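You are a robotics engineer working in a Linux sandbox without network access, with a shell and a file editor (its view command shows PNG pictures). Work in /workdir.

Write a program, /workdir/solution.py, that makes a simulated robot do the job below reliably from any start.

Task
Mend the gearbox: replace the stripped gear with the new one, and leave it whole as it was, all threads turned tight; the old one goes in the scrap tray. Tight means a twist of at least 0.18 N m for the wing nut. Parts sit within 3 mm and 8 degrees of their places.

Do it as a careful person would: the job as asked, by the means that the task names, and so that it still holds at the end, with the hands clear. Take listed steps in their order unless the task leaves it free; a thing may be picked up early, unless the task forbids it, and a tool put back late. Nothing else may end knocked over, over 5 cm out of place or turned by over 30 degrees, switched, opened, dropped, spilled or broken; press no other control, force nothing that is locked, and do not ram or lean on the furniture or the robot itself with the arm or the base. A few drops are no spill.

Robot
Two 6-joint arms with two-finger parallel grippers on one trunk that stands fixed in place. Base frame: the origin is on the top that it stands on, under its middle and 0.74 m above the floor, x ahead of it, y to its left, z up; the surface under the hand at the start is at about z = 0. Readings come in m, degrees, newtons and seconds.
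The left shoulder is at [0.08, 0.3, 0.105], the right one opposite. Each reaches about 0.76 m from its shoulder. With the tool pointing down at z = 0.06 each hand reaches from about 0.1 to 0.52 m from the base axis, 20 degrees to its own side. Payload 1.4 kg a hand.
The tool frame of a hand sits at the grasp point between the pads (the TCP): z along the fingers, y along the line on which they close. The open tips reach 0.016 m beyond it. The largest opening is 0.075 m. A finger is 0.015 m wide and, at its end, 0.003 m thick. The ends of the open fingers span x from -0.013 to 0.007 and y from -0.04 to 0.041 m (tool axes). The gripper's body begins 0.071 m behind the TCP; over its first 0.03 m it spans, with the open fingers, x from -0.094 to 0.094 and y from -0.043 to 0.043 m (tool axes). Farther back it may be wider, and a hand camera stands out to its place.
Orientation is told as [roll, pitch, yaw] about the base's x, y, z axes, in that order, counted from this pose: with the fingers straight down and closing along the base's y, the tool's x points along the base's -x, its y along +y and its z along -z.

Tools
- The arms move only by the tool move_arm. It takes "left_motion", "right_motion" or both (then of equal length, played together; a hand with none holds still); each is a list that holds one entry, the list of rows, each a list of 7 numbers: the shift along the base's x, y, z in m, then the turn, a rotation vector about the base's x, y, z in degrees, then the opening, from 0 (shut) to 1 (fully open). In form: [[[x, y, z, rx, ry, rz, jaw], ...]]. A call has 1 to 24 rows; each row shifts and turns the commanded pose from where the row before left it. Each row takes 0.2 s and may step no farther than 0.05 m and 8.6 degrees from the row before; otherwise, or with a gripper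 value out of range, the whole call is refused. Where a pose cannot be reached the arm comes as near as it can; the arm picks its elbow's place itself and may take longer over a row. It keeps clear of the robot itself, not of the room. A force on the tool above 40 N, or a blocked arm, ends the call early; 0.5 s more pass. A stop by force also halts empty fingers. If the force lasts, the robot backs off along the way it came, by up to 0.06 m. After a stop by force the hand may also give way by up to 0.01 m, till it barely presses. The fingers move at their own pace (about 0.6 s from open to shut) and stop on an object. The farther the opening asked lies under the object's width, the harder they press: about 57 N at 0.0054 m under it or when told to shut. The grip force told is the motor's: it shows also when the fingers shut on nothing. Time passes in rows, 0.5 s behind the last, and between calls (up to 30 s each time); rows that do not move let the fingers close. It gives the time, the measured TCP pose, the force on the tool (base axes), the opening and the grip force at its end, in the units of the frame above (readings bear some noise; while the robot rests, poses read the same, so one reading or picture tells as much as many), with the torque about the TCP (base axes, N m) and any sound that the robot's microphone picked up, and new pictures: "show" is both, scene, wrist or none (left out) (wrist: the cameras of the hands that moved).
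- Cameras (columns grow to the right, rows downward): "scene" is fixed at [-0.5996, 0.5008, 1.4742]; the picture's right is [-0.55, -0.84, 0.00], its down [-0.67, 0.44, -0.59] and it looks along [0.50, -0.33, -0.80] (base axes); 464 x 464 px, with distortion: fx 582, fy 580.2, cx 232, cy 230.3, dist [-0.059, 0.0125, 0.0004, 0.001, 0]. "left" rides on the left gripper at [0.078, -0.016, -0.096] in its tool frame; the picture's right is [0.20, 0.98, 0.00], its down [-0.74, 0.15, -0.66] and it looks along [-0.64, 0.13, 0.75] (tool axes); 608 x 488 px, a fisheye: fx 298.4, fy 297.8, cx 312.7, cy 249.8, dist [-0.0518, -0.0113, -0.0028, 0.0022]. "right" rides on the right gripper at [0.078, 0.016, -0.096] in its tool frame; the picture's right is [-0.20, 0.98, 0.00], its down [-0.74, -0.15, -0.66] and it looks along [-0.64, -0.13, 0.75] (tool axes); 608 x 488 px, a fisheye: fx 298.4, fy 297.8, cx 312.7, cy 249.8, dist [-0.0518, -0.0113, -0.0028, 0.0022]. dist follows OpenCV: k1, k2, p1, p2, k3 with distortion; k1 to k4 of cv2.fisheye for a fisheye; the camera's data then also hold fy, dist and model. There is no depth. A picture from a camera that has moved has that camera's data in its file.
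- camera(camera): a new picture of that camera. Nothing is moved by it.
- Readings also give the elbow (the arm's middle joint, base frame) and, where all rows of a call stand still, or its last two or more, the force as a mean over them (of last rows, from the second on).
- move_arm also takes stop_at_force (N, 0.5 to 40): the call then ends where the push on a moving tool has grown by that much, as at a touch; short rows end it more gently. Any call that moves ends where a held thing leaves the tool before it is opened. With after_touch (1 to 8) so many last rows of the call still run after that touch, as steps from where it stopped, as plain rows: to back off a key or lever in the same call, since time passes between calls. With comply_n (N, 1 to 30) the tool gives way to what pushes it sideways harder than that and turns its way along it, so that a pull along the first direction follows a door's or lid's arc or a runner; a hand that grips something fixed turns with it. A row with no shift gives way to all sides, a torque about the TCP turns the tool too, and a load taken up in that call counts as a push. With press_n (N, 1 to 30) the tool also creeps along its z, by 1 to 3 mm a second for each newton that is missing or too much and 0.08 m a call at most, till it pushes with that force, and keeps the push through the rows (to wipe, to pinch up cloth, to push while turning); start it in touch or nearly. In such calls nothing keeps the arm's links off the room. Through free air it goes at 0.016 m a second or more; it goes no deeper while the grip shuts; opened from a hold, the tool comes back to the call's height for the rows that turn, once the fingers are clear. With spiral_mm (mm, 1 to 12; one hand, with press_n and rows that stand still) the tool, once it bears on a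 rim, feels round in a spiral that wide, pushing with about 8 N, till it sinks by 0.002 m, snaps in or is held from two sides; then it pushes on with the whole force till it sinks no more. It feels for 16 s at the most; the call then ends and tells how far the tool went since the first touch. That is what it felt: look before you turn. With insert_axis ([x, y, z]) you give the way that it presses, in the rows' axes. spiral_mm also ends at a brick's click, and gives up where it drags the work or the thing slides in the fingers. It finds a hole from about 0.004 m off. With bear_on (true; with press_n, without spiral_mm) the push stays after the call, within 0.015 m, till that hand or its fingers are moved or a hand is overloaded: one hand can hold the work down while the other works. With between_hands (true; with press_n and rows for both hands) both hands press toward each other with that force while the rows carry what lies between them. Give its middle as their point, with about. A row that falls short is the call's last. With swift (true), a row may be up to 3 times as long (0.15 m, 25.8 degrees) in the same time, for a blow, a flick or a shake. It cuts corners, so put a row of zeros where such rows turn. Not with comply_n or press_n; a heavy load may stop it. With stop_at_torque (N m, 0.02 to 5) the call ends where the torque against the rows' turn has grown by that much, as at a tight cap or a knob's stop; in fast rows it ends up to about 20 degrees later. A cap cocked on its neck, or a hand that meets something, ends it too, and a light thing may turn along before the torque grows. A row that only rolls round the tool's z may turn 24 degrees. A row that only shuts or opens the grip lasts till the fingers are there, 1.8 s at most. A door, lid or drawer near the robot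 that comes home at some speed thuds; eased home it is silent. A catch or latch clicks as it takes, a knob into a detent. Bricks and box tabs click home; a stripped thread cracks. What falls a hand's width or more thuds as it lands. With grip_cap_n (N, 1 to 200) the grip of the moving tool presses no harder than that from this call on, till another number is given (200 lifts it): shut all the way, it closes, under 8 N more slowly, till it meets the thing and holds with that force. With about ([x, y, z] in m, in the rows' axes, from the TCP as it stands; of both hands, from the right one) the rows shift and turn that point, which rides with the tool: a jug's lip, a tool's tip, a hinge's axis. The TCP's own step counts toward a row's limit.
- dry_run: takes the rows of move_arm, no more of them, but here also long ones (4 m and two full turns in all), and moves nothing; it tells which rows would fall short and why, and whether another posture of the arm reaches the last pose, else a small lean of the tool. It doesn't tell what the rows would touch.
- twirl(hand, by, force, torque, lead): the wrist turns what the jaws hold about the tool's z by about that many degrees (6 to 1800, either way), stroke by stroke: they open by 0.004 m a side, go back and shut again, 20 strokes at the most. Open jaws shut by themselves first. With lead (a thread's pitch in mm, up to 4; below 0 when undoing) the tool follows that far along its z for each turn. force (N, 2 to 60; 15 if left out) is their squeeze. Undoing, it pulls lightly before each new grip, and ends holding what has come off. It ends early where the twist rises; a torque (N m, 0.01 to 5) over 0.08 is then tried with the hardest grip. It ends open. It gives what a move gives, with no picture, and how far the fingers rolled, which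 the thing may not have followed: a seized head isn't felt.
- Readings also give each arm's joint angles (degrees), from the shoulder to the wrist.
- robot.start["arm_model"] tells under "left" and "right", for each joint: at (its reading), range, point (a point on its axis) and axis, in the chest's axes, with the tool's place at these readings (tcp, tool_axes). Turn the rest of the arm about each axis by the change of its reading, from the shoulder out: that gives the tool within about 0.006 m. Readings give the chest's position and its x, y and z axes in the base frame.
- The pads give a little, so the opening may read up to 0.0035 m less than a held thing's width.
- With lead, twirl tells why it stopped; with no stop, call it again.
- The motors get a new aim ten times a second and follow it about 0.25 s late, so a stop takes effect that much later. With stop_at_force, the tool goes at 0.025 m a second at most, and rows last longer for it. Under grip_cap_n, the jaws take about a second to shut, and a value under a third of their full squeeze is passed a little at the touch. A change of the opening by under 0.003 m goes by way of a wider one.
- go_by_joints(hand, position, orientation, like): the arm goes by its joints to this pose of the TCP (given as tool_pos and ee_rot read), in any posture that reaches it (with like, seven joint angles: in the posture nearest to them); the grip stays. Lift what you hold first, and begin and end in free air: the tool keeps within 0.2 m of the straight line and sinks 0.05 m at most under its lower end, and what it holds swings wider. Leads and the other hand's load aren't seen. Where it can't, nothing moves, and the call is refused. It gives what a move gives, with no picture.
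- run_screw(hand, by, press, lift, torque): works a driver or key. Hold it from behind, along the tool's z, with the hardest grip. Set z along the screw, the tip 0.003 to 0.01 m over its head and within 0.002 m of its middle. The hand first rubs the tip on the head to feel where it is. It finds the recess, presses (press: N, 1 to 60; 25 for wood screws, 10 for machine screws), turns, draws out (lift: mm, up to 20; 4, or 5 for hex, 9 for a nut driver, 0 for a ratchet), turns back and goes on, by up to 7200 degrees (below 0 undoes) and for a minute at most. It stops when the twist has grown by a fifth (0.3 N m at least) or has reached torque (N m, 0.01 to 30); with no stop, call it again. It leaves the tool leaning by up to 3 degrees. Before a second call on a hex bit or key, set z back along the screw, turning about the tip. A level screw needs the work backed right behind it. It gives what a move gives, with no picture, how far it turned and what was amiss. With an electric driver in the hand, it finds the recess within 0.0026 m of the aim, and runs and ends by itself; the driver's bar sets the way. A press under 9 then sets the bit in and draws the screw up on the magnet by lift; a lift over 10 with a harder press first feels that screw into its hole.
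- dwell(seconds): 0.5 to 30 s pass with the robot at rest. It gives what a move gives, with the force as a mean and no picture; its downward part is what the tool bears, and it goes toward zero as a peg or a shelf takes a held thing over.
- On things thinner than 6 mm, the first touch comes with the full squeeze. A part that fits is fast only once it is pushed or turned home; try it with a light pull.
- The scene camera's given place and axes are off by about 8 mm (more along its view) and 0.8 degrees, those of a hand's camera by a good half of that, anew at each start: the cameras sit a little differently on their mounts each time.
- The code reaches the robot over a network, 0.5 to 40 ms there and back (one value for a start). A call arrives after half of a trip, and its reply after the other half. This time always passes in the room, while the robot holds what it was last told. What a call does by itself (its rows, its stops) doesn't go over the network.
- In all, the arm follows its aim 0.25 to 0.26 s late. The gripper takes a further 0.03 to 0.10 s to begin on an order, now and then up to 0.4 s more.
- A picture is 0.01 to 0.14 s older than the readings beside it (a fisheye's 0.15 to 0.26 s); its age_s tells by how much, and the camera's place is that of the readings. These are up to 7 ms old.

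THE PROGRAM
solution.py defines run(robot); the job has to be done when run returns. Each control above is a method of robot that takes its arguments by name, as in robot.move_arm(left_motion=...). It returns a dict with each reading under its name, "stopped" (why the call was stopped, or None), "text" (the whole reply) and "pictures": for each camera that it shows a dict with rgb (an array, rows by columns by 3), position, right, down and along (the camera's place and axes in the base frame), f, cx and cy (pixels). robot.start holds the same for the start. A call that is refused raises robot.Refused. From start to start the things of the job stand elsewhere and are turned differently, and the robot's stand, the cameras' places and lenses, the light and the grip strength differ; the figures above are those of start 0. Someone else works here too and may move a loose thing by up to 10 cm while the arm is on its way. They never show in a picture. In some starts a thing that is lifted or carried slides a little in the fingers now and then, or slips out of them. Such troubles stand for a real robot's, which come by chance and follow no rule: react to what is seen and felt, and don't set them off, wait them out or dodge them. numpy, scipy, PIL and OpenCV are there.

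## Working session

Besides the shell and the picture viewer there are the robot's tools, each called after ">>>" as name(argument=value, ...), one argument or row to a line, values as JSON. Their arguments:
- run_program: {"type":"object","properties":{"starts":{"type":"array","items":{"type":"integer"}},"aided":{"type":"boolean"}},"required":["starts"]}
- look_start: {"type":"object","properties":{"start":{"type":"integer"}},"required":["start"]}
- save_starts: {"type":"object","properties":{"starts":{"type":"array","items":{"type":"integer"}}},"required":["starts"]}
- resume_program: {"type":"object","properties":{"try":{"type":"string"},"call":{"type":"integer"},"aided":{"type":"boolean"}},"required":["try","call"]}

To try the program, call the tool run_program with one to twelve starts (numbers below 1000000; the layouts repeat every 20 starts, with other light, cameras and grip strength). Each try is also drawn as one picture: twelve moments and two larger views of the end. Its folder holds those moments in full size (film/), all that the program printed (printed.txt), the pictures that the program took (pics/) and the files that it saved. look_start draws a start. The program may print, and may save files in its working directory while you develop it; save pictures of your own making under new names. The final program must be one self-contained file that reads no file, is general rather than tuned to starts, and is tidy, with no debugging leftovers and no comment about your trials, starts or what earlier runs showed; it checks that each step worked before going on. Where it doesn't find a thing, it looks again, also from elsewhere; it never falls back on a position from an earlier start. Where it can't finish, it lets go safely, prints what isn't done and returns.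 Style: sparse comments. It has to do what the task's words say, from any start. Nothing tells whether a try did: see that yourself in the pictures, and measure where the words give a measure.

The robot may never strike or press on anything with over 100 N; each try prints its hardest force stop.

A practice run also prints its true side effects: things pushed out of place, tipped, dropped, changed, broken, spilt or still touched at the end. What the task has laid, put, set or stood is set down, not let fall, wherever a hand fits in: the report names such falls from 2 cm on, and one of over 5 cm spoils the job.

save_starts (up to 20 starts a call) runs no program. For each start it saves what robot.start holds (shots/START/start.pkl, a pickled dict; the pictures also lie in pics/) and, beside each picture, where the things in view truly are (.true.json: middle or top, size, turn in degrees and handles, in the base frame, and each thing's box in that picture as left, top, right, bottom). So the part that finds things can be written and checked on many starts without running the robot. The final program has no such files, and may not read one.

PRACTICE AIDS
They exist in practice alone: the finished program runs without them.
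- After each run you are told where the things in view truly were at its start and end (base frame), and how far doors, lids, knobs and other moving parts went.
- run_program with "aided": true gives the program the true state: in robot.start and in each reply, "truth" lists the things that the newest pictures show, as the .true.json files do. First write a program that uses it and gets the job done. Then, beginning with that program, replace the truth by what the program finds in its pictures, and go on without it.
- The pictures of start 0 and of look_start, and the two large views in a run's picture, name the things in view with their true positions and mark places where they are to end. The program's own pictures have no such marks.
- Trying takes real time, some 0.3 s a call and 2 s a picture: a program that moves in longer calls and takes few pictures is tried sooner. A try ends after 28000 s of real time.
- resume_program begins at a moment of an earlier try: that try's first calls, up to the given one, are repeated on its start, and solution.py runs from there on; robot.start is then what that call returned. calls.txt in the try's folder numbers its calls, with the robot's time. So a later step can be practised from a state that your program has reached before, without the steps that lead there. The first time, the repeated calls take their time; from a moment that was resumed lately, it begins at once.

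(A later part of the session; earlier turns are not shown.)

```bash
cd /workdir; cat src/d_find.py src/e_arm.py
```

```text
# ---------------------------------------------------------------- finding things

def yellowness(view):
    """How much more yellow than the table each pixel is; blue is below zero."""
    s = cv2.GaussianBlur(view.smooth, (0, 0), 1) + 8
    tint = np.log(s[..., :2].min(2) / s[..., 2])
    uv = view.project(grid(np.arange(-.2, .2, .01), np.arange(-.5, .5, .01), [0]))
    tint -= np.percentile(view.sample(tint, uv[view.shows(uv)]), 30)
    return np.where(view.blind, 0, np.clip(tint, -.45, .45)).astype(np.float32)


def match_gearbox(view, tint, poses):
    """Picks, of poses in the camera's frame, the one that best shows the yellowish plate and the blue cap."""
    (x0, x1), (y0, y1) = PLATE
    P = grid(np.arange(x0 - .0325, x1 + .04, .022), np.arange(y0 - .0325, y1 + .04, .022), [PLATE_TOP])
    inside = (P[:, 0] > x0) & (P[:, 0] < x1) & (P[:, 1] > y0) & (P[:, 1] < y1)
    covered = np.hypot(P[:, 0], P[:, 1]) < .07
    covered |= inside & (P[:, 0] > .03) & (P[:, 1] < .06)
    weight = np.where(inside, 1 / (inside & ~covered).sum(), -1 / (~inside).sum())[~covered]
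    P = np.vstack([P[~covered], corners((-.005, .005), (-.005, .005), (.102, .116))])
    weight = np.r_[weight, np.full(8, -.04)]
    scores = np.concatenate([view.sample(tint, view.pixels(P @ C[:, :3, :3].transpose(0, 2, 1) + C[:, None, :3, 3])) @ weight
                             for C in np.array_split(poses, len(poses) // 1000 + 1)])
    return poses[scores.argmax()], scores.max()


def places(*axes):
    x, y, yaw = grid(*axes).T
    T = np.tile(np.eye(4), (len(x), 1, 1))
    T[:, 0, 0] = T[:, 1, 1] = np.cos(yaw)
    T[:, 1, 0], T[:, 0, 1], T[:, 0, 3], T[:, 1, 3] = np.sin(yaw), -np.sin(yaw), x, y
    return T


def find_gearbox(view, shape):
    """The gearbox's pose in the base frame, from the scene camera."""
    to_camera = inv(view.T)
    view.T = place(-.3) @ view.T
    tint = yellowness(view)
    C, _ = match_gearbox(view, tint, to_camera @ places(np.arange(.12, .55, .02), span(.3, .02), span(np.pi, 12 * DEG)))
    C, score = match_gearbox(view, tint, C @ places(span(.02, .005), span(.02, .005), span(10 * DEG, 2 * DEG)))
    fit = Fit(view, shape, C, spread([.01, .01, .001], [.05, .05, 3]), sigmas=(3, 2, 1.2))
    view.T = inv(fit.C)
    G = inv(to_camera) @ fit.C
    return place(G[0, 3], G[1, 3], 0, yaw_of(G)) if score > .15 else None


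def edge_field(view, blur):
    """Each pixel's edge strength, as a complex number whose angle is twice that of the edge."""
    tones = cv2.GaussianBlur(view.tones, (0, 0), .8)
    g = (cv2.Sobel(tones, -1, 1, 0) + 1j * cv2.Sobel(tones, -1, 0, 1)) / (8 * (tones[..., :1] + 25))
    field = (g ** 2).sum(2) / ((np.abs(g) ** 2).sum(2) + .025 ** 2) * (view.blind == 0)
    return cv2.GaussianBlur(np.dstack([field.real, field.imag]).astype(np.float32), (0, 0), blur)


def match_edges(view, shape, poses, step, count):
    """Rates world poses, about step apart, by how well the picture has edges where the shape's would be."""
    middle = poses[len(poses) // 2, :3, 3]
    field = edge_field(view, max(.5, .4 * step * view.f[0] / norm(middle - view.T[:3, 3])))
    turns, which = np.unique(poses[:, :3, :3].round(4), axis=0, return_inverse=True)
    scores, to_camera = np.zeros(len(poses)), inv(view.T)
    for i, R in enumerate(turns):
        eye = R.T @ (view.T[:3, 3] - middle)
        X, D = (np.vstack(column) for column in list(zip(*shape.curves(eye)))[:2])
        seen = np.flatnonzero(~Placed(shape, np.eye(4)).hides(eye, X, -.0003))
        seen = seen[np.linspace(0, len(seen) - 1, count).astype(int)]
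        these = which.ravel() == i
        P = apply(to_camera, X[seen] @ R.T + poses[these, None, :3, 3]).astype(np.float32)
        uv = view.pixels(P)
        along = (view.pixels(P + D[seen] @ (to_camera[:3, :3] @ R).T * .001) - uv) @ [1, 1j]
        expected = -(along / np.abs(along)) ** 2
        scores[these] = ((view.sample(field, uv) @ [1, -1j]) * (expected - expected.mean(1, keepdims=True))).real.mean(1)
    return scores


def on_bench(poses):
    """Sets these poses down on the table or the plate."""
    (x0, x1), (y0, y1) = PLATE
    x, y = poses[..., 0, 3], poses[..., 1, 3]
    poses[..., 2, 3] += PLATE_TOP * ((x > x0) & (x < x1) & (y > y0) & (y < y1))
    return poses


def find_part(view, part, near, reach, others=()):
    """The best fit of an upright part that stands within reach of a point."""
    step = max(.002, part.radius / 14)
    yaws = np.arange(0, part.period, 15 * DEG) if isinstance(part, Nut) else [0]
    poses = on_bench(places(near[0] + span(reach, step), near[1] + span(reach, step), yaws))
    scores, fits = match_edges(view, part, poses, step, 90), []
    for _ in range(2 if reach < .03 else 10):
        x, y = poses[scores.argmax(), :2, 3]
        scores[np.hypot(poses[:, 0, 3] - x, poses[:, 1, 3] - y) < .007] = -1
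        close = on_bench(places(x + span(step, step / 2), y + span(step, step / 2), np.arange(0, part.period + 1e-6, 5 * DEG)))
        C = inv(view.T) @ close[match_edges(view, part, close, step / 2, 250).argmax()]
        fits.append(Fit(view, part, C, spread([.004, .004, .003], [.7, .7, 6 if part.period else .01]), others, (3, 2, 1.2, 1.2)))
    return max(fits, key=lambda fit: fit.score * min(1, fit.count / 60))


def find_tray(view, near, reach):
    """Where the picture shows a red square of the tray's size, and how clearly."""
    s = view.smooth + 8
    red = np.where(view.blind, 0, np.where(s[..., 0] > 1.7 * s[..., 1:].max(2), 1, -1)).astype(np.float32)
    P = grid(span(.105, .015), span(.105, .015), [.015])
    inside = np.abs(P[:, :2]).max(1) < .08
    weight = np.where(inside, .7 / inside.sum(), -.3 / (~inside).sum())
    for reach, step in ((reach, .02), (.02, .004)):
        poses = places(near[0] + span(reach, step), near[1] + span(reach, step), np.arange(0, 90, 15) * DEG)
        scores = view.sample(red, view.project(P @ poses[:, :3, :3].transpose(0, 2, 1) + poses[:, None, :3, 3])) @ weight
        near = poses[scores.argmax(), :2, 3]
    return near, scores.max()


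def clutter(view, spot, radius):
    """The strongest edge on a round patch of the table, or None where too little of the patch shows."""
    P = grid(span(radius, .003), span(radius, .003), [0])
    uv = view.project(P[np.hypot(P[:, 0], P[:, 1]) <= radius] + [*spot, 0])
    if view.shows(uv).mean() < .7:
        return None
    if view.busy is None:
        view.busy = np.linalg.norm(edge_field(view, 1.5), axis=2) * (cv2.dilate(view.blind, np.ones((11, 11))) == 0)
    return np.percentile(view.sample(view.busy, uv), 99)


# ---------------------------------------------------------------- the arms

class Trouble(Exception):
    pass


class Arm:
    """Moves a hand in the world frame, learning from its camera how far the readings are off.

    The filter's state: the base's pose, each joint's offset, gain and flex, the camera's mount,
    and a local error that fades as the arm moves on.
    """
    FLEX = np.array([-.36, -.07, -.06, -.13, -.15, -.41])
    FRICTION = np.array([.3, .78, .98, .62, .55, .5]) * DEG
    STIFFNESS = np.array([80., 80, 80, 5, 5, 5])
    SCATTER = np.array([.15, .15, .15, .2, .2, .25]) * DEG
    SLOWNESS = np.array([0, 0, 0, .45, .45, .45])
    LOCAL = spread(.0005, .14)

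    def __init__(self, robot, side, gearbox):
        self.robot, self.side, self.chain = robot, side, Chain(robot.start, side)
        self.world = inv(gearbox)
        self.base = apply(self.world, self.chain.points[0] * [1, 1, 0])
        self.mount, self.outward = mount(side), 1 if side == 'left' else -1
        self.x = np.zeros(36)
        self.P = np.diag(np.r_[.02, .02, .005, np.array([.6, 1.2, 2.5, 1, 1, 1, 3.5, 1.5, 1.5]) * DEG,
                               [.006] * 3, [.012] * 3, np.abs(self.FLEX) * .4, [.0015] * 3, [.25 * DEG] * 3, [0] * 6] ** 2)
        self.P[30:, 30:] = self.LOCAL
        self.drag = np.c_[np.zeros(6), self.FRICTION]
        self.drag_cov = np.array([np.diag([.6 * DEG, .2 * f]) ** 2 for f in self.FRICTION])
        self.jaw, self.aim, self.load = 1., None, 0.
        self.held, self.hold = None, None
        self.read(robot.start)
        self.q_start, self.q_seen = self.q, self.q
        self.roll = np.sign(self.chain.axes[5, 2])

    def read(self, reply):
        s = self.side
        self.reply, self.width = reply, reply[s + '_width']
        R = Rotation.from_euler('xyz', reply[s + '_ee_rot'], degrees=True).as_matrix() @ DOWN
        self.reading = frame(R, reply[s + '_tool_pos'])
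        q = np.radians(reply[s + '_joint angles'])[Chain.JOINTS]
        fine = self.chain.solve(self.reading, q)
        self.q = q if fine is None else fine
        if self.aim is None:
            self.aim, self.q_aim = self.reading, self.q
        self.lag = np.clip(self.q_aim - self.q, -4 * DEG, 4 * DEG)

    @property
    def flex(self):
        return self.FLEX + self.x[18:24]

    def fade(self, q):
        return np.exp(-np.abs(q - self.q_seen).max() / (25 * DEG))

    def camera_at(self, q, lag, x):
        true_q = q + x[6:12] + x[12:18] * (q - self.q_start) + (self.FLEX + x[18:24]) * lag
        return exp(x[:6]) @ self.world @ self.chain.pose(true_q) @ exp(x[30:] * self.fade(q)) @ self.mount @ exp(x[24:30])

    def tool_at(self, q, lag):
        return self.camera_at(q, lag, self.x) @ inv(self.mount)

    @property
    def tool(self):
        return self.tool_at(self.q, self.lag)

    def joints_for(self, T, q, lag=0.):
        for _ in range(3):
            q = self.chain.solve(self.chain.pose(q) @ inv(self.tool_at(q, lag)) @ T, q)
            if q is None:
                return None
        return q

    def room(self, T):
        """How far the joints stay from their limits at this pose; below zero where it is out of reach."""
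        bearing = self.bearing(T[:3, 3])
        q = self.joints_for(T, self.q_start + [bearing - yaw_of(self.world), 0, 0, 0, 0, wrap(heading(T) - bearing) * self.roll])
        return -1. if q is None else self.chain.room(q) - 2.5 * DEG

    def bearing(self, p):
        return np.arctan2(p[1] - self.base[1], p[0] - self.base[0])

    def polar(self, r, bearing, z):
        return self.base + [r * np.cos(bearing), r * np.sin(bearing), z]

    def facing(self, p, tilt=0., spin=0.):
        """The pose at p with the fingers tilted away from the arm's base."""
        return hand(p, self.bearing(p) + spin, tilt)

    def leaning(self, T):
        """The pose with the fingers leaned outward as far as it takes to be within reach."""
        a = self.bearing(T[:3, 3])
        for lean in np.arange(0, 46, 2) * DEG:
            S = frame(rot([lean * np.sin(a), -lean * np.cos(a), 0]) @ T[:3, :3], T[:3, 3])
            if self.room(S) > 0:
                return S
        raise Trouble(f'the {self.side} hand cannot reach {np.round(T[:3, 3], 3)}')

    # seeing

    def snap(self):
        view = View(self.robot.camera(camera=self.side)['pictures'][self.side])
        for body in Fingers(self.width).bodies():
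            view.block(apply(inv(self.mount), body))
        view.T = self.camera_at(self.q, self.lag, self.x)
        dev_view(self, view)  # dev
        return view

    def measure_mount(self, picture):
        nominal = mount(self.side)
        cov = adjoint(nominal) @ spread([.004, .004, .007], .5) @ adjoint(nominal).T
        fits = [Fit(View(picture), Fingers(self.width), inv(nominal), cov, sigmas=(8, 4, 2, 1.2, 1.2),
                    start=frame(p=[0, 0, dz]) @ inv(nominal)) for dz in (0, -.008, .008)]
        best = max(fits, key=lambda f: f.score)
        self.mount = inv(best.C)
        return best.score

    def locate(self, view, shape, others=(), search=False):
        """Corrects the view's pose, and the arm's model, by the gearbox in the picture."""
        fade = self.fade(self.q)
        self.x[30:] *= fade
        self.P[30:] *= fade
        self.P[:, 30:] *= fade
        self.P[30:, 30:] += self.LOCAL * (1.02 - fade ** 2)
        self.q_seen = self.q
        C0 = inv(self.camera_at(self.q, self.lag, self.x))
        H = np.transpose([log(inv(C0) @ inv(self.camera_at(self.q, self.lag, self.x + d))) for d in np.eye(36) * 1e-4]) / 1e-4
        cov = H @ self.P @ H.T
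        if search:
            turns = np.tile(np.eye(4), (31 * 31 * 5, 1, 1))
            turns[:, :3, :3] = Rotation.from_rotvec(grid(span(15, 1), span(15, 1), span(5, 2.5)), degrees=True).as_matrix()
            C, _ = match_gearbox(view, yellowness(view), turns @ C0)
            fits = [Fit(view, shape, C0, cov, others, (10, 7, 4, 2, 1.5, 1.2), frame(p=[0, 0, dz]) @ C) for dz in (0, -.012, .012)]
        else:
            fits = [Fit(view, shape, C0, cov, others, s) for s in ((3, 2, 1.2), (8, 5, 3, 2, 1.2))]
        fit = max(fits, key=lambda f: f.score)
        dev_fit('box', view, fit, inv(C0) @ fit.C)  # dev
        if fit.score < .4 or fit.count < 40:
            return False
        info = fit.info @ np.linalg.inv(np.eye(6) + spread(.0001, .04) @ fit.info)
        seen = log(inv(C0) @ fit.C)
        gain = self.P @ H.T @ np.linalg.inv(cov)
        self.x += gain @ seen
        self.P -= gain @ (cov - np.linalg.inv(np.linalg.inv(cov) + info)) @ gain.T
        self.P = (self.P + self.P.T) / 2
        for _ in range(2):
            self.x += gain @ (seen - log(inv(C0) @ inv(self.camera_at(self.q, self.lag, self.x))))
        view.T = inv(fit.C)
        return True

    # moving

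    def send(self, aims, hold=0, opening=None, **options):
        """Runs through these joint aims, one row each, after setting the fingers. False if stopped short."""
        rows, last = [], self.aim
        if opening is not None:
            self.jaw = float(np.clip(opening / .075, 0, 1))
            rows.append([0.] * 6 + [self.jaw])
        for q in aims:
            q = np.clip(q, *(self.chain.limits + [.2 * DEG, -.2 * DEG]).T)
            T = self.chain.pose(q)
            shift, turn = T[:3, 3] - last[:3, 3], np.degrees(rotvec(T[:3, :3] @ last[:3, :3].T))
            n = int(max(norm(shift) / .049, norm(turn) / 8.5) / (3 if options.get('swift') else 1)) + 1
            rows += [[*(shift / n).tolist(), *(turn / n).tolist(), self.jaw]] * n
            last, self.q_aim = T, q
        self.aim = last
        rows += [[0.] * 6 + [self.jaw]] * hold
        for i in range(0, len(rows), 24):
            reply = self.robot.move_arm(**{self.side + '_motion': [rows[i:i + 24]]}, **options)
            short = bool(reply['stopped']) or any('out of reach' in key for key in reply)
            if short:
                self.aim = None
            self.read(reply)
            if short:
                dev_note('SHORT', brief(reply, self.side))  # dev
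                return False
        return True

    def lead(self, q, way=0., press=0.):
        """How far each joint's aim has to be from q to bear the load, press down and move that way."""
        lever = self.chain.walk(q + self.x[6:12])[1][2]
        return self.drag[:, 0] + way * self.drag[:, 1] + lever * (self.load - press) / self.STIFFNESS

    def learn(self, way, missing, distance, speed):
        """Updates each joint's bias and friction by what a free move has fallen short."""
        self.drag_cov[:, 0, 0] += (.05 * DEG) ** 2 + min(.01 * distance, .3 * DEG) ** 2
        for j in np.flatnonzero(way):
            h, P = np.array([1, way[j]]), self.drag_cov[j]
            s = h @ P @ h + self.SCATTER[j] ** 2 + (.1 * speed[j]) ** 2
            gain = P @ h / s
            self.drag[j] += gain * np.clip(missing[j], -2.5 * s ** .5, 2.5 * s ** .5)
            P -= np.outer(gain, gain) * s

    def move(self, *poses, step=.03, hold=1, free=True, press=0., **options):
        """Moves straight from pose to pose. free: nothing touches, so what is missing at the end is friction."""
        last, path = self.tool, [self.q]
        for T in poses:
            d = log(inv(last) @ T)
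            n = int(max(norm(d[:3]) / step, norm(d[3:]) / (step * 220 * DEG))) + 1
            for t in np.arange(1, n + 1) / n:
                path.append(self.joints_for(blend(last, T, t), path[-1]))
                if path[-1] is None or self.chain.room(path[-1]) < .3 * DEG:
                    raise Trouble(f'the {self.side} hand cannot reach {np.round(T[:3, 3], 3)}')
            last = T
        path = np.array(path)
        path[0] += self.flex * self.lag
        turns = np.array([path[min(i + 2, len(path) - 1)] - path[max(0, min(i, len(path) - 4))] for i in range(len(path) - 1)])
        ways = np.sign(turns) * (np.abs(turns) > .1 * DEG)
        leads = np.array([self.lead(q, way, press) for q, way in zip(path[1:], ways)])
        goals = path[1:] - self.flex * leads
        ahead = np.vstack([(path[2:] - path[:-2]) / 2 * self.SLOWNESS, np.zeros(6)])
        done = self.send(goals + leads + ahead, hold, **options)
        dev_note('move', len(goals), np.degrees(goals[-1] - self.q).round(2), (self.error(poses[-1]) * [1e3, 1e3, 1e3, 57.3, 57.3, 57.3]).round(1), self.reply[self.side + '_force'], self.reply.get('heard', ''))  # dev
        if done and free:
            self.learn(ways[-1], goals[-1] - self.q, norm(path[-1, :4] - path[0, :4]), path[-1] - path[-2])
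        return done

    def travel(self, T, floor, **options):
        """Swings round the arm's base to a pose, keeping the TCP above floor(p) on the way."""
        start = self.tool
        ends = np.array([[norm((S[:3, 3] - self.base)[:2]), self.bearing(S[:3, 3]), S[2, 3]] for S in (start, T)])
        spins = [wrap(heading(S) - a) for S, a in zip((start, T), ends[:, 1])]
        untwisted = [S @ frame(S[:3, :3].T @ rot([0, 0, -a - s]) @ S[:3, :3]) for S, a, s in zip((start, T), ends[:, 1], spins)]
        count = int(max(norm((T - start)[:2, 3]) / .028, abs(spins[1] - spins[0]) / (15 * DEG))) + 2
        poses = []
        for t in np.linspace(0, 1, count):
            r, a, z = ends[0] + t * (ends[1] - ends[0])
            p = self.polar(r, a, z)
            p[2] = max(z, floor(p))
            R = rot([0, 0, a + spins[0] + t * (spins[1] - spins[0])]) @ blend(*untwisted, t)[:3, :3]
            poses.append(self.leaning(frame(R, p)))
        rising = [self.leaning(blend(start, poses[0], t)) for t in (.33, .67)] if poses[0][2, 3] > start[2, 3] + .02 else []
        sinking = [self.leaning(blend(poses[-1], T, t)) for t in (.33, .67)] if poses[-1][2, 3] > T[2, 3] + .02 else []
        return self.move(*rising, *poses, *sinking, T, step=.04, **options)

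    def error(self, T):
        here = self.tool
        return np.r_[T[:3, 3] - here[:3, 3], rotvec(T[:3, :3] @ here[:3, :3].T)]

    def settle(self, T, within=.0007, tries=6):
        """Closes in on a pose. Each joint that moves stops a little at random, so as few as possible do."""
        weight = np.array([1, 1, .4, .025, .025, .04])
        for _ in range(tries):
            e = self.error(T) * weight
            dev_note('settle', (self.error(T) * [1e3, 1e3, 1e3, 57.3, 57.3, 57.3]).round(1))  # dev
            if norm(e) < within:
                return True
            J = self.world_jacobian() * weight[:, None]
            e -= J @ (self.flex * (self.lead(self.q) - self.lag))
            options = []
            for use in grid(*[(0, 1)] * 6)[1:]:
                d = np.linalg.lstsq(J * use, e, rcond=1e-6)[0] * use
                options.append((norm(J @ d - e) ** 2 + norm(J * use * self.SCATTER) ** 2, d))
            d = min(options, key=lambda option: option[0])[1]
            way = np.sign(d)
            goal = self.q + d - self.flex * way * self.drag[:, 1]
            self.send([goal + self.lead(goal, way)], 1)
            self.learn(way, goal - self.q, 0, d)
        return norm(self.error(T) * weight) < 2 * within

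    def world_jacobian(self):
        R = self.world[:3, :3]
        J = self.chain.walk(self.q + self.x[6:12])[1]
        return np.vstack([R @ J[:3], R @ J[3:]])

    def dip(self, T, above, below, within=.0006):
        """Goes down through T from above it to below it, by the shoulder alone for a true aim."""
        q = self.joints_for(T, self.q)
        if q is None:
            raise Trouble(f'the {self.side} hand cannot reach {np.round(T[:3, 3], 3)}')
        rise = np.eye(6)[1] / self.chain.walk(q)[1][2, 1]
        self.settle(self.tool_at(q + rise * above, 0.), within)
        start, way = self.q + self.flex * (self.lag - self.lead(self.q)), -np.sign(rise)
        depth = self.tool[2, 3] - T[2, 3] + below
        goals = [start - rise * d for d in np.linspace(0, depth, int(depth / .003) + 2)[1:]]
        done = self.send([q + self.lead(q, way) for q in goals], 1)
        dev_note('dip', (self.error(T) * [1e3, 1e3, 1e3, 57.3, 57.3, 57.3]).round(1), self.reply[self.side + '_force'], self.reply.get('heard', ''))  # dev
        return done

    def rest(self, hold=0, **options):
        """Takes the strain off the joints."""
        return self.send([self.q + self.lead(self.q)], hold, **options)

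    def grip(self, opening, **options):
        return self.send([], opening=opening, **options)
```

```bash
cd /workdir; cat src/f_job.py; cat dev/hooks.py dev/build.py
```

```text
# ---------------------------------------------------------------- the job

class Lost(Trouble):
    pass


class Job:
    def __init__(self, robot):
        self.robot, self.arms, self.views, self.tray = robot, {}, [], None
        self.cap, self.cover = Cap('cap', place(z=.092)), Cover('cover', place(z=.056))
        self.nuts = [Nut(f'{name} wing nut', place(*at, .0637)) for name, at in zip(('first', 'second'), STUDS)]
        self.bearing = Bearing('bearing', place(z=.069))
        self.old, self.new = Gear('stripped gear', place(z=.033)), Gear('new gear', place(z=.033))
        self.mounted, self.loose = [self.old, self.bearing, self.cover, *self.nuts, self.cap], []

    # looking

    def gearbox(self, but=None):
        parts = [part for part in self.mounted if part is not but]
        return Gearbox([part for part in parts if self.cover not in parts or not isinstance(part, (Gear, Bearing))])

    def look(self, arm, search=False):
        """Takes a picture; measures from it what the hand holds and where the hand is."""
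        view, others = arm.snap(), []
        if arm.held:
            self.measure_hold(arm, view)
            others = [Placed(arm.held, inv(arm.mount) @ arm.hold)]
        view.located = arm.locate(view, self.gearbox(), others, search)
        return view

    def measure_hold(self, arm, view):
        part, to_part = arm.held, adjoint(inv(arm.hold) @ frame(p=PAD))
        cov = to_part @ spread([.002, .0004, .002], [1, 4, 3]) @ to_part.T
        if not part.period:
            cov[5], cov[:, 5], cov[5, 5] = 0, 0, 1e-8
        C0 = inv(arm.mount) @ arm.hold
        others = [Placed(Shaft(), inv(view.T))]
        fit = max((Fit(view, part, C0, cov, others, s) for s in ((2, 1.2, 1.2), (8, 5, 3, 2, 1.2))), key=lambda f: f.score)
        dev_fit('held', view, fit, inv(C0) @ fit.C)  # dev
        if fit.score > .35:
            arm.hold = arm.mount @ fit.C
        return fit.score > .35

    def calibrate(self, arm):
        arm.measure_mount(self.robot.start['pictures'][arm.side])
        distance, toward = norm(arm.base), arm.bearing([0, 0])
        arm.move(arm.facing(arm.base + (arm.tool[:3, 3] - arm.base) * [.8, .8, 0] + .17 * UP, 12 * DEG))
        found = 0
        for short, turn, z, tilt, spin in [(.09, 0, .19, 15, 0), (.08, 10, .17, 10, -30), (.08, -10, .17, 10, 30), (.02, 0, .17, 22, 0)] * 2:
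            p = arm.polar(min(distance - short, .38), toward + turn * DEG, z)
            arm.move(arm.leaning(arm.facing(p, tilt * DEG, spin * DEG)), hold=2)
            found += self.look(arm, search=not found).located
            if found == 4:
                return
        raise Trouble(f'the {arm.side} camera does not make out the gearbox')

    def survey(self, arm):
        for bearing in (0, 35, 70):
            self.go(arm, arm.facing(arm.polar(.28, arm.outward * bearing * DEG + yaw_of(arm.world), .15), 8 * DEG))
            self.views.append(self.look(arm))

    def seek(self, view, part, near, reach):
        """Updates a loose part's pose if the view shows it."""
        fit = find_part(view, part, near, reach, [Placed(self.gearbox(), inv(view.T))])
        dev_fit(part.name, view, fit, view.T @ fit.C)  # dev
        if fit.score < .45 or fit.count < 50:
            return False
        T = view.T @ fit.C
        turn = wrap(yaw_of(T) - yaw_of(part.pose), part.period) if part.period else 0
        part.pose = place(*T[:3, 3], yaw_of(part.pose) + turn)
        return True

    # getting about

    def go(self, arm, T, **options):
        """Travels to a pose, clear of the gearbox and of what lies on the table."""
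        for other in self.arms.values():
            if other is not arm and norm(other.tool[:2, 3] - T[:2, 3]) < .3:
                self.withdraw(other)
        hang = arm.tool[2, 3] - (arm.tool @ arm.hold)[2, 3] if arm.held else .016
        margin = .095 + (arm.held.radius if arm.held else .03)

        def floor(p):
            away = min(norm(p[:2]), norm(p[:2] - [.07, -.14]) + .04) - margin
            return hang + np.clip(.134 - away, .05, .134)

        arm.travel(T, floor, **options)
        self.check_hold(arm)

    def withdraw(self, arm):
        self.go(arm, arm.facing(arm.polar(.26, arm.outward * 25 * DEG + yaw_of(arm.world), .15), 8 * DEG))

    def check_hold(self, arm):
        if arm.held and arm.width < arm.held.width - .004:
            raise Lost(f'the {arm.held.name} has slipped out of the fingers')

    def nearest(self, p):
        return min(self.arms.values(), key=lambda arm: norm(arm.base[:2] - p[:2]))

    def obstacles(self, but=None):
        """Upright cylinders (x, y, radius, height) that the hands keep out of."""
        out = [(*arm.base[:2], .06, .16) for arm in self.arms.values()] + [(*self.pole, .07, 1.)]
        out += [(0, 0, .062, .088), (0, 0, .015, .125), *[(*at, .02, .085) for at in STUDS], (.07, .03, .025, .06)]
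        out += [(.07, y, .04, .085) for y in (-.09, -.125, -.16)]
        out += [(*part.pose[:2, 3], part.radius, part.pose[2, 3] + part.height) for part in self.loose if part is not but]
        return np.array(out + ([] if self.tray is None else [(*self.tray, .105, .03)]))

    def clearance(self, T, part):
        half = part.opening / 2
        X = apply(T, np.vstack([corners((-.006, .007), (-half - .003, half + .003), [.016]),
                                corners((-.05, .007), (-half - .02, half + .02), [-.04]),
                                corners((-.05, 0, .05), (-.05, .05), [-.071]), corners([.1], (-.035, 0, .035), (-.071, -.11))]))
        x, y, r, h = self.obstacles(part).T[:, :, None]
        return np.maximum(np.hypot(X[:, 0] - x, X[:, 1] - y) - r, X[:, 2] - h).min()

    def stance(self, arm, part):
        """The heading and the least tilt with which the arm can carry a part up and down the shaft."""
        if isinstance(part, Nut):
            return 90 * DEG, 0.
        yaw = 0. if part is self.cover else arm.bearing([0, 0])
        for tilt in np.arange(0, 36) * DEG:
            if arm.room(place(z=SHAFT_TOP + .014) @ part.grasp(yaw, tilt)) > (.5 + .4 * part.weight) * DEG:
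                return yaw, tilt
        raise Trouble(f'the {arm.side} hand cannot reach the shaft')

    # taking and leaving

    def close_on(self, arm, part, T):
        arm.settle(T, .001, 3)
        arm.rest(opening=0)
        if abs(arm.width - part.width) > .003:
            arm.grip(part.opening)
            return False
        arm.held, arm.hold = part, inv(arm.tool) @ part.pose
        for group in (self.mounted, self.loose):
            if part in group:
                group.remove(part)
        return True

    def let_go(self, arm, rise):
        part, arm.load = arm.held, 0.
        arm.rest()
        part.pose, arm.held = arm.tool @ arm.hold, None
        arm.grip(part.opening)
        arm.move(arm.leaning(raised(arm.tool, rise)), step=.012, free=False)

    def take_off(self, arm, part):
        """Draws a part up off the shaft."""
        T = part.seat @ part.grasp(*self.stance(arm, part))
        self.go(arm, arm.leaning(raised(T, max(.035, .137 - part.seat[2, 3] - part.tip))), opening=part.opening)
        self.look(arm)
        for _ in range(3):
            arm.move(T, step=.012)
            self.look(arm)
            if self.close_on(arm, part, T):
                break
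            arm.move(raised(T, .03), step=.012)
        else:
            raise Trouble(f'the fingers do not get hold of the {part.name}')
        self.look(arm)
        arm.load = part.weight
        for extra in (0, .005, .012):
            arm.move(arm.leaning(raised(T, SHAFT_TOP + .013 + extra - part.seat[2, 3])), step=.008, free=False)
            self.check_hold(arm)
            self.look(arm)
            if (arm.tool @ arm.hold)[2, 3] > SHAFT_TOP + .006:
                return
        raise Trouble(f'the {part.name} does not come off the shaft')

    def free_spot(self, arm, part):
        """Places on the table where the part can wait, the best first."""
        spots = []
        for r, bearing in grid(np.arange(.22, .35, .02), np.arange(-40, 100, 5)):
            p = arm.polar(r, arm.outward * bearing * DEG + yaw_of(arm.world), 0)[:2]
            (x0, x1), (y0, y1) = PLATE
            x, y, radius, _ = self.obstacles().T
            gap = min((np.hypot(x - p[0], y - p[1]) - radius).min(), max(x0 - p[0], p[0] - x1, y0 - p[1], p[1] - y1) + .015)
            gap -= max(part.radius, .03)
            if gap > .025 and p[0] + part.radius < .11 and abs(apply(inv(arm.world), [*p, 0])[1]) + part.radius < .62:
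                spots.append((norm(p) - 2 * min(gap, .06) + abs(r - .29), p))
        return [p for _, p in sorted(spots, key=lambda spot: spot[0])]

    def is_clear(self, spot, radius):
        for view in self.views[::-1]:
            edges = clutter(view, spot, radius) if norm(view.T[:2, 3] - spot) < .35 else None
            if edges is not None:
                return edges < .45
        return False

    def upright(self, arm, p, facing):
        """The tool's pose that has the held part stand upright at p, with the hand at about that heading."""
        T = place(*p) @ inv(arm.hold)
        return place(*p, wrap(facing - heading(T))) @ inv(arm.hold)

    def set_down(self, arm, p):
        part = arm.held
        self.go(arm, arm.leaning(raised(self.upright(arm, p, arm.bearing(p)), .025)))
        self.look(arm)
        arm.move(raised(self.upright(arm, p, arm.bearing(p)), -.005), step=.005, free=False)
        if (arm.tool @ arm.hold)[2, 3] > p[2] + .012:
            return False
        self.let_go(arm, .05)
        self.loose.append(part)
        self.seek(self.look(arm), part, p, .015)
        return True

    def park(self, arm):
        part = arm.held
        for spot in self.free_spot(arm, part):
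            if self.is_clear(spot, part.radius + .015) and self.set_down(arm, np.r_[spot, 0]):
                return
        raise Trouble(f'there is no room for the {part.name}')

    def best_grasp(self, arm, part, yaw, tilt):
        period = part.period or 15 * DEG
        options = []
        for turn in np.arange(0, 2 * np.pi - 1e-6, period):
            T = part.pose @ part.grasp(yaw + turn, tilt)
            spin = abs(wrap(heading(T) - arm.bearing(T[:3, 3])))
            if spin < 110 * DEG and arm.room(raised(T, .005)) > 0:
                options.append((min(self.clearance(T, part), .02) - .005 * spin, T))
        return max(options, key=lambda option: option[0])[1] if options else None

    def fetch(self, arm, part):
        """Picks a loose part up, held the way it has to be for the gearbox."""
        yaw, tilt = self.stance(arm, part)
        for _ in range(6):
            T = self.best_grasp(arm, part, yaw, tilt)
            if T is None:
                raise Trouble(f'the {part.name} is out of reach')
            grasp, was = inv(part.pose) @ T, part.pose
            self.go(arm, arm.leaning(raised(T, .05)), opening=part.opening)
            view = self.look(arm)
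            if not (self.seek(view, part, was[:2, 3], .012) or self.seek(view, part, was[:2, 3], .12)):
                raise Trouble(f'the {part.name} is not to be seen')
            if norm((part.pose - was)[:2, 3]) > .015 or abs(wrap(yaw_of(part.pose) - yaw_of(was))) > 15 * DEG:
                continue
            arm.move(raised(part.pose @ grasp, .003), step=.01)
            if self.seek(self.look(arm), part, part.pose[:2, 3], .006) and self.close_on(arm, part, part.pose @ grasp):
                self.look(arm)
                arm.load = part.weight
                arm.move(arm.leaning(raised(arm.tool, .035)), step=.01, free=False)
                return self.check_hold(arm)
            arm.move(arm.leaning(raised(arm.tool, .05)), step=.012)
        raise Trouble(f'the fingers do not get hold of the {part.name}')

    # putting together

    def over_seat(self, arm, facing, z):
        """The tool's pose that has the held part in line with its seat, its underside at height z."""
        part = arm.held
        turn = wrap(facing - heading(part.seat @ inv(arm.hold)))
        if part.period and not isinstance(part, Nut):
            turn -= wrap(turn, part.period)
        return place(*part.seat[:2, 3], z, turn) @ inv(arm.hold)

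    def enter(self, arm, facing, top, depth):
        """Threads the held part's bore over the shaft or stud that ends at height top."""
        self.go(arm, arm.leaning(self.over_seat(arm, facing, top + .013)))
        self.look(arm)
        for dx, dy in [(0, 0), (0, 0), (1, 0), (-1, 0), (0, 1), (0, -1), (2, 0), (-2, 0)]:
            arm.move(arm.leaning(self.over_seat(arm, facing, top + .006)), step=.006)
            self.look(arm)
            T = frame(p=rot([0, 0, facing]) @ [.0012 * dx, .0012 * dy, 0]) @ self.over_seat(arm, facing, top)
            arm.dip(T, .004, depth + .003)
            self.look(arm)
            self.check_hold(arm)
            dev_note('ENTER', arm.held.name, (log(arm.tool @ arm.hold) * [1e3, 1e3, 1e3, 57.3, 57.3, 57.3]).round(1))  # dev
            if (arm.tool @ arm.hold)[2, 3] < top - depth:
                return
        raise Trouble(f'the {arm.held.name} does not go on')

    def put_on(self, arm):
        part = arm.held
        facing = self.stance(arm, part)[0]
        self.enter(arm, facing, SHAFT_TOP, .004)
        z = part.seat[2, 3]
        if part.period:
            arm.move(self.over_seat(arm, facing, z + .028), step=.006, free=False)
            self.look(arm)
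            arm.settle(self.over_seat(arm, facing, z + .028), .001, 2)
        for wiggle in (0, 2, 4, 8, 16, 32):
            T = self.over_seat(arm, facing, z)
            if wiggle:
                turns = [place(yaw=s * wiggle * DEG) @ raised(T, max(0, -arm.error(T)[2] - .004)) for s in (1, -1, 0)]
                arm.move(*turns, step=.006, free=False, press=3)
            arm.move(T, step=.005, free=False, press=6 + wiggle / 2, hold=2)
            self.look(arm)
            self.check_hold(arm)
            dev_note('SEAT', part.name, (log(arm.tool @ arm.hold) * [1e3, 1e3, 1e3, 57.3, 57.3, 57.3]).round(1), tr(part.name))  # dev
            if (arm.tool @ arm.hold)[2, 3] < z + .0012:
                self.let_go(arm, .14 - z - part.tip)
                part.pose = part.seat
                self.mounted.append(part)
                return
        raise Trouble(f'the {part.name} does not go home')


import pickle as _pk, time as _tm, base64 as _b64, zlib as _zl, traceback as _tb
np.set_printoptions(precision=4, suppress=True, linewidth=220)
_D = dict(log=[], views=[], fits=[], n=0, f=open('dev.txt', 'w'), t0=_tm.time())
class Log:
    def __init__(s, robot):
        s._r = robot; s.start = robot.start; s.Refused = robot.Refused
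        _D['log'].append(('start', {}, s._strip(robot.start)))
    def _strip(s, r):
        r = dict(r); r['pictures'] = {c: {k: v for k, v in p.items() if k != 'rgb'} for c, p in r.get('pictures', {}).items()}
        return r
    def __getattr__(s, name):
        if name.startswith('__'): raise AttributeError(name)
        def f(**kw):
            r = getattr(s._r, name)(**kw); _D['log'].append((name, kw, s._strip(r))); _D['n'] += 1
            if r.get('truth'): _D['truth'] = r['truth']
            if 'time_s' in r: _D['time'] = r['time_s']
            return r
        return f
def dev_note(*a):
    print(_D['n'], *a, file=_D['f'], flush=True)
def dev_view(arm, view):
    view.id = len(_D['views'])
    _D['views'].append(dict(n=_D['n'], side=arm.side if arm else 'scene', T=view.T.copy(), mount=arm and arm.mount, width=arm and arm.width, q=arm and arm.q, lag=arm and arm.lag, truth=_D.get('truth'), fits=[], view=view))
    dev_note('view', view.id, arm.side if arm else 'scene')
def dev_fit(name, view, fit, d=None):
    dev_note('fit', name, round(fit.score, 2), fit.count, '' if d is None else np.r_[(apply(d, [0, 0, .09]) - [0, 0, .09]) * 1000, np.degrees(log(d)[3:])].round(2))
    if hasattr(view, 'id') and fit.count and fit.edges.count:
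        _D['views'][view.id]['fits'].append(dict(name=name, C=fit.C, score=fit.score, uv=view.pixels(apply(fit.C, fit.edges.X)).astype(np.float32), merit=fit.merit.astype(np.float32)))
    dev_flush(2)
def dev_flush(keep=0):
    for v in _D['views'][:len(_D['views']) - keep]:
        if 'view' in v: v['T'] = v.pop('view').T
def dev_save():
    dev_flush()
    _pk.dump(dict(log=_D['log'], views=_D['views']), open('log.pkl', 'wb'))
    dev_note('real', round(_tm.time() - _D['t0']), 'sim', _D.get('time'))
class _P(_pk.Pickler):
    def persistent_id(s, o):
        if isinstance(o, Log): return 'robot'
        if isinstance(o, type) and o.__name__ in globals() and globals()[o.__name__] is o and o.__module__ == Log.__module__: return o.__name__
def dev_mark(name, state):
    _P(open(f'mark_{name}_{_D["n"]}.pkl', 'wb')).dump(state); dev_note('MARK', name)
def dev_load(robot):
    import io
    class U(_pk.Unpickler):
        def persistent_load(s, k): return robot if k == 'robot' else globals()[k]
    _D['n'] = _N0
    return U(io.BytesIO(_zl.decompress(_b64.b64decode(_STATE)))).load()
def tr(name): 
    return [(t['centre'],t['yaw'],t['tilt']) for t in _D.get('truth',[]) if t['name']==name]
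def brief(r, side):
    other = 'right' if side == 'left' else 'left'
    return ' | '.join(l for l in r['text'].splitlines() if not l.startswith((other + '_', 'chest', side + '_elbow')))
# build.py main.py [markfile]  -> dev solution ;  build.py final
import sys,glob,base64,zlib,re
src=''.join(open(f).read() for f in sorted(glob.glob('/workdir/src/[a-z]_*.py')))
if sys.argv[1]=='final':
    src=''.join(l for l in src.splitlines(True) if not l.rstrip().endswith('# dev')).rstrip()+'\n'
    out=sys.argv[2] if len(sys.argv)>2 else '/workdir/solution.py'
    open(out,'w').write(src); sys.exit()
src+=open('/workdir/dev/hooks.py').read()
if len(sys.argv)>2:
    n=int(sys.argv[2][:-4].split('_')[-1]); print('call',n)
    src+=f'_N0={n}\n_STATE={base64.b64encode(zlib.compress(open(sys.argv[2],"rb").read()))!r}\n'
src+=open(sys.argv[1]).read()+'''
def run(robot):
    robot = Log(robot)
    try: main(robot)
    except Exception: dev_note(_tb.format_exc()); print(_tb.format_exc()[-600:])
    finally: dev_save()
'''
compile(src,'s','exec'); open('/workdir/solution.py','w').write(src)
```

```bash
cd /workdir; cat exp/e9.py; cat exp/e1.py; cat exp/lib2.py; cat dev/ld.py
```

```text
def main(robot):
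    st=dev_load(robot); J=Job(robot)
    for s,O in st['arms'].items():
        A=Arm(robot,s,inv(O.world)) if False else O
        A.drag=np.c_[np.zeros(6),A.FRICTION]; A.drag_cov=np.array([np.diag([.6*DEG,.2*f])**2 for f in A.FRICTION]); A.load=0.; A.held=A.hold=None; A.roll=np.sign(A.chain.axes[5,2]); A.outward=1 if s=='left' else -1
        J.arms[s]=A
    J.pole=np.array([-.31,-.1]); J.mounted=[]; J.tray=np.array([.01,-.32])
    J.bearing.pose=place(.056,.33); J.cover.pose=place(-.174,.378,0,60*DEG); J.cap.pose=place(-.05,.295); J.nuts[0].pose=place(-.024,.199,0,25*DEG); J.nuts[1].pose=place(-.041,-.141,PLATE_TOP,-50*DEG)
    J.loose=[J.bearing,J.cover,J.cap,*J.nuts]
    A=J.arms['left']; A.drag[:,0]=np.radians([0,.3,-1.2,.6,0,-.1]); A.held=J.new; A.hold=A.mount@st['C']; A.load=5.
    for t in (20,20,0,0,6):
        A.move(hand([-.02,.2,.14],-10*DEG,t*DEG),hold=5); J.look(A); dev_note('swivel',t,lean_of(A.tool@A.hold)/DEG,lean_of(A.tool@frame(DOWN))/DEG,tr('new gear'))
    J.put_on(A); J.look(A); dev_note(tr('new gear')); dev_mark('gearin',J)
    J.fetch(A,J.bearing); J.put_on(A); J.look(A); dev_note(tr('shaft bearing')); dev_mark('bearingin',J)
    J.fetch(A,J.cover); J.put_on(A); J.look(A); dev_note(tr('gearbox cover')); dev_mark('coverin',J)
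def tr(name): 
    return [(t['centre'],t['yaw'],t['tilt']) for t in _D.get('truth',[]) if t['name']==name]
def least_tilt(A,p,spin=0):
    for t in np.arange(0,40,2.5)*DEG:
        if A.room(A.facing(p,t,spin))>0: return t
def main(robot):
    v=View(robot.start['pictures']['scene']); G=find_gearbox(v)
    arms={s:Arm(robot,s,G) for s in ('left','right')}
    box=Gearbox()
    for side in ('right','left'):
        A=arms[side]; dev_note(side,A.measure_mount(robot.start['pictures'][side]))
        home=A.tool; u=-A.base/norm(A.base); D=norm(A.base); w=np.cross(UP,u)
        first=True
        up=A.facing(A.base+(home[:3,3]-A.base)*[.8,.8,0]+.17*UP,12*DEG); A.move(up)
        for r,l,z,t,sp in [(D-.09,0,.19,15,0),(D-.08,.05,.17,10,-30),(D-.08,-.05,.17,10,30),(D-.02,0,.17,22,0)]:
            p=A.base+u*min(r,.38)+w*l+z*UP; t=max(t*DEG,least_tilt(A,p,sp*DEG))
            A.move(A.facing(p,t,sp*DEG),hold=2); dev_note('loc',A.locate(A.snap(),box,search=first)); first=False
        if side=='right': A.move(up)
    t=least_tilt(A,[0,0,.16]); dev_note('tilt',t/DEG)
    T=A.facing([0,0,.11],t); A.jaw=.6
    A.move(raised(T,.04),hold=2); A.locate(A.snap(),box)
    A.move(T,step=.01,hold=2); dev_note(A.settle(T)); A.locate(A.snap(),box); dev_note(A.settle(T)); A.rest(); dev_note('rest',A.error(T))
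    dev_note(A.robot.dry_run(left_motion=[[[0,0,0.001,0,0,0,.6]]])['text'])
    A.grip(0); dev_note(A.reply['text'],A.error(T)); A.locate(A.snap(),box)
    A.move(raised(T,.045),step=.005,hold=2,free=False); dev_note(A.reply['text']); box=Gearbox(cap=False); A.locate(A.snap(),box); dev_note(tr('spline cap'))
    dev_mark('cap',arms)
    P=A.facing([-.05,.3,.019],t)
    A.move(raised(P,.14)); A.move(raised(P,.02),hold=2); A.snap(); A.settle(raised(P,.02))
    A.move(raised(P,-.004),step=.003,hold=2,free=False); dev_note(A.reply['text']); A.rest(); A.grip(.05); A.snap()
    A.move(raised(P,.05),step=.01); A.snap(); dev_note(tr('spline cap'))
    A.move(raised(P,.14)); A.move(A.facing([0,.073,.14],5*DEG)); A.locate(A.snap(),box)
    dev_mark('parked',arms)
def least_tilt(A,p,spin=0):
    for t in np.arange(0,40,2.5)*DEG:
        if A.room(A.facing(p,t,spin))>0: return t
def at(xy,a,z): return place(*xy,z,a*DEG)@frame(DOWN,[-.0025,0,0])
def sweep(A,xy,a0,a1,z0,z1,step=23,**kw):
    n=int(abs(a1-a0)/step+.999)
    return A.move(*[at(xy,a0+(a1-a0)*t,z0+(z1-z0)*t) for t in np.arange(1,n+1)/n],step=1,swift=True,**kw)
def hyaw(A): return yaw_of(A.tool@frame(DOWN))/DEG
def undo(A,xy,a,hi,z,n=20):
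    for k in range(n):
        z0=A.tool[2,3]
        sweep(A,xy,a,hi,z0,z0+.007,free=False,hold=0,opening=0); rise=A.tool[2,3]-z0
        dev_note('turned',k,A.reply['time_s'],'w',A.width,'rise',round(rise*1000,1),A.reply[A.side+'_force'],A.reply.get('heard'),A.error(at(xy,hi,z)),tr('wing nut'))
        if rise>.0045: return True
        z+=.0005; a=hi-180
        A.send([A.q+A.lead(np.zeros(6),1)],0)
        sweep(A,xy,hi,a,z,z,hold=0,opening=.052); e=A.error(at(xy,a,z)); dev_note('back',A.reply['time_s'],e)
        if norm(e[:3])>.003: A.move(at(xy,a,z),hold=1)
def hand(p,yaw,t): return frame(rot([0,0,yaw*DEG])@rot([0,-t*DEG,0])@DOWN,p)
import sys,json,glob,pickle,os,time
for _f in sorted(glob.glob('/workdir/src/[a-e]_*.py')): exec(compile(open(_f).read(),_f,'exec'))
np.set_printoptions(precision=4,suppress=True,linewidth=200)
def loadpic(f):
    d=json.load(open(f[:-4]+'.json')); d['rgb']=cv2.imread(f)[:,:,::-1].copy(); return d
def shot(s): return pickle.load(open(f'/workdir/shots/{s}/start.pkl','rb'))
def truth(s):
    out={}
    for c in ['left','right','scene']:
        for t in json.load(open(f'/workdir/shots/{s}/pics/000_{c}.true.json'))['things']: out.setdefault(t['name'],t); out[t['name']].update(t)
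    return out
def draw(view,fits=(),sc=2,blind=False,flip=True,crop=None,shapes=(),gam=1):
    rgb=view.rgb if gam==1 else (255*(view.rgb/255.)**gam).astype(np.uint8)
    im=cv2.resize(rgb[:,:,::-1],None,fx=sc,fy=sc,interpolation=cv2.INTER_CUBIC)
    if blind:
        c,_=cv2.findContours(cv2.resize(view.blind,None,fx=sc,fy=sc,interpolation=cv2.INTER_NEAREST),cv2.RETR_LIST,cv2.CHAIN_APPROX_NONE); cv2.drawContours(im,c,-1,(255,255,0),1)
    for F in fits:
        if F is None or not F.count or not F.edges.count: continue
        e=F.edges
        for u,w in zip(view.pixels(apply(F.C,e.X)),F.merit):
            p=(u+.5)*sc-.5; cv2.circle(im,tuple((p*8).astype(int)),8,(0,255,0) if w>.3 else (0,0,255),-1,cv2.LINE_AA,3)
    for X in shapes:
        for u in view.project(X):
            p=(u+.5)*sc-.5; cv2.circle(im,tuple((p*8).astype(int)),6,(255,0,255),-1,cv2.LINE_AA,3)
    if crop is not None:
        (u,v),h=crop; im=cv2.getRectSubPix(im,(int(2*h*sc),int(2*h*sc)),(float((u+.5)*sc-.5),float((v+.5)*sc-.5)))
    return np.ascontiguousarray(im[::-1,::-1]) if flip and view.fisheye else im
def sheet(ims,cols,out='/tmp/m.png',names=None):
    h=max(i.shape[0] for i in ims); w=max(i.shape[1] for i in ims); rows=(len(ims)+cols-1)//cols
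    M=np.zeros((rows*h,cols*w,3),np.uint8)
    for k,i in enumerate(ims):
        i=i.copy()
        if names: cv2.putText(i,str(names[k]),(3,14),0,.5,(0,255,255),1)
        M[k//cols*h:k//cols*h+i.shape[0],k%cols*w:k%cols*w+i.shape[1]]=i
    cv2.imwrite(out,M)
def dev_note(*a): pass
def dev_view(*a): pass
def dev_fit(*a): pass
def lastrun(k=-1): return sorted(glob.glob('/workdir/runs/*'),key=os.path.getmtime)[k]
class Run:
    def __init__(s,run):
        s.dir=run if run.startswith('/') else '/workdir/runs/'+run.replace('runs/',''); d=pickle.load(open(s.dir+'/log.pkl','rb')); s.log=d['log']; s.views=d['views']
        fs={c:sorted(glob.glob(f'{s.dir}/pics/*_{c}.png'),key=lambda f:int(os.path.basename(f).split('_')[0])) for c in ['left','right','scene']}
        for c in fs:
            vs=[v for v in s.views if v['side']==c]
            for v,f in zip(vs[::-1],fs[c][::-1]): v['file']=f
    def view(s,i):
        d=s.views[i]; v=View(loadpic(d['file'])); v.T=d['T']; v.d=d
        if d['side']!='scene':
            for b in Fingers(d['width']).bodies(): v.block(apply(inv(d['mount']),b))
        return v
    def draw(s,i,sc=1,fits=True,at=None,h=120,gam=1,shapes=()):
        v=s.view(i); im=draw(v,(),sc,flip=False,gam=gam,shapes=shapes)
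        for f in v.d['fits'] if fits else []:
            for u,w in zip(f['uv'],f['merit']):
                p=(u+.5)*sc-.5; cv2.circle(im,tuple((p*8).astype(int)),7,((0,255,0) if f['name']=='box' else (255,255,0)) if w>.3 else (0,0,255),-1,cv2.LINE_AA,3)
        if at is not None:
            u=v.project(np.array(at,float)) if len(at)==3 else at; im=cv2.getRectSubPix(im,(int(2*h*sc),int(2*h*sc)),(float((u[0]+.5)*sc-.5),float((u[1]+.5)*sc-.5)))
        return np.ascontiguousarray(im[::-1,::-1]) if v.fisheye else im
    def show(s,ids=None,cols=3,**kw):
        ids=range(len(s.views)) if ids is None else ids; sheet([s.draw(i,**kw) for i in ids],cols,names=[f"{i} n{s.views[i]['n']} "+' '.join(f"{f['name']} {f['score']:.2f}" for f in s.views[i]['fits']) for i in ids])
```

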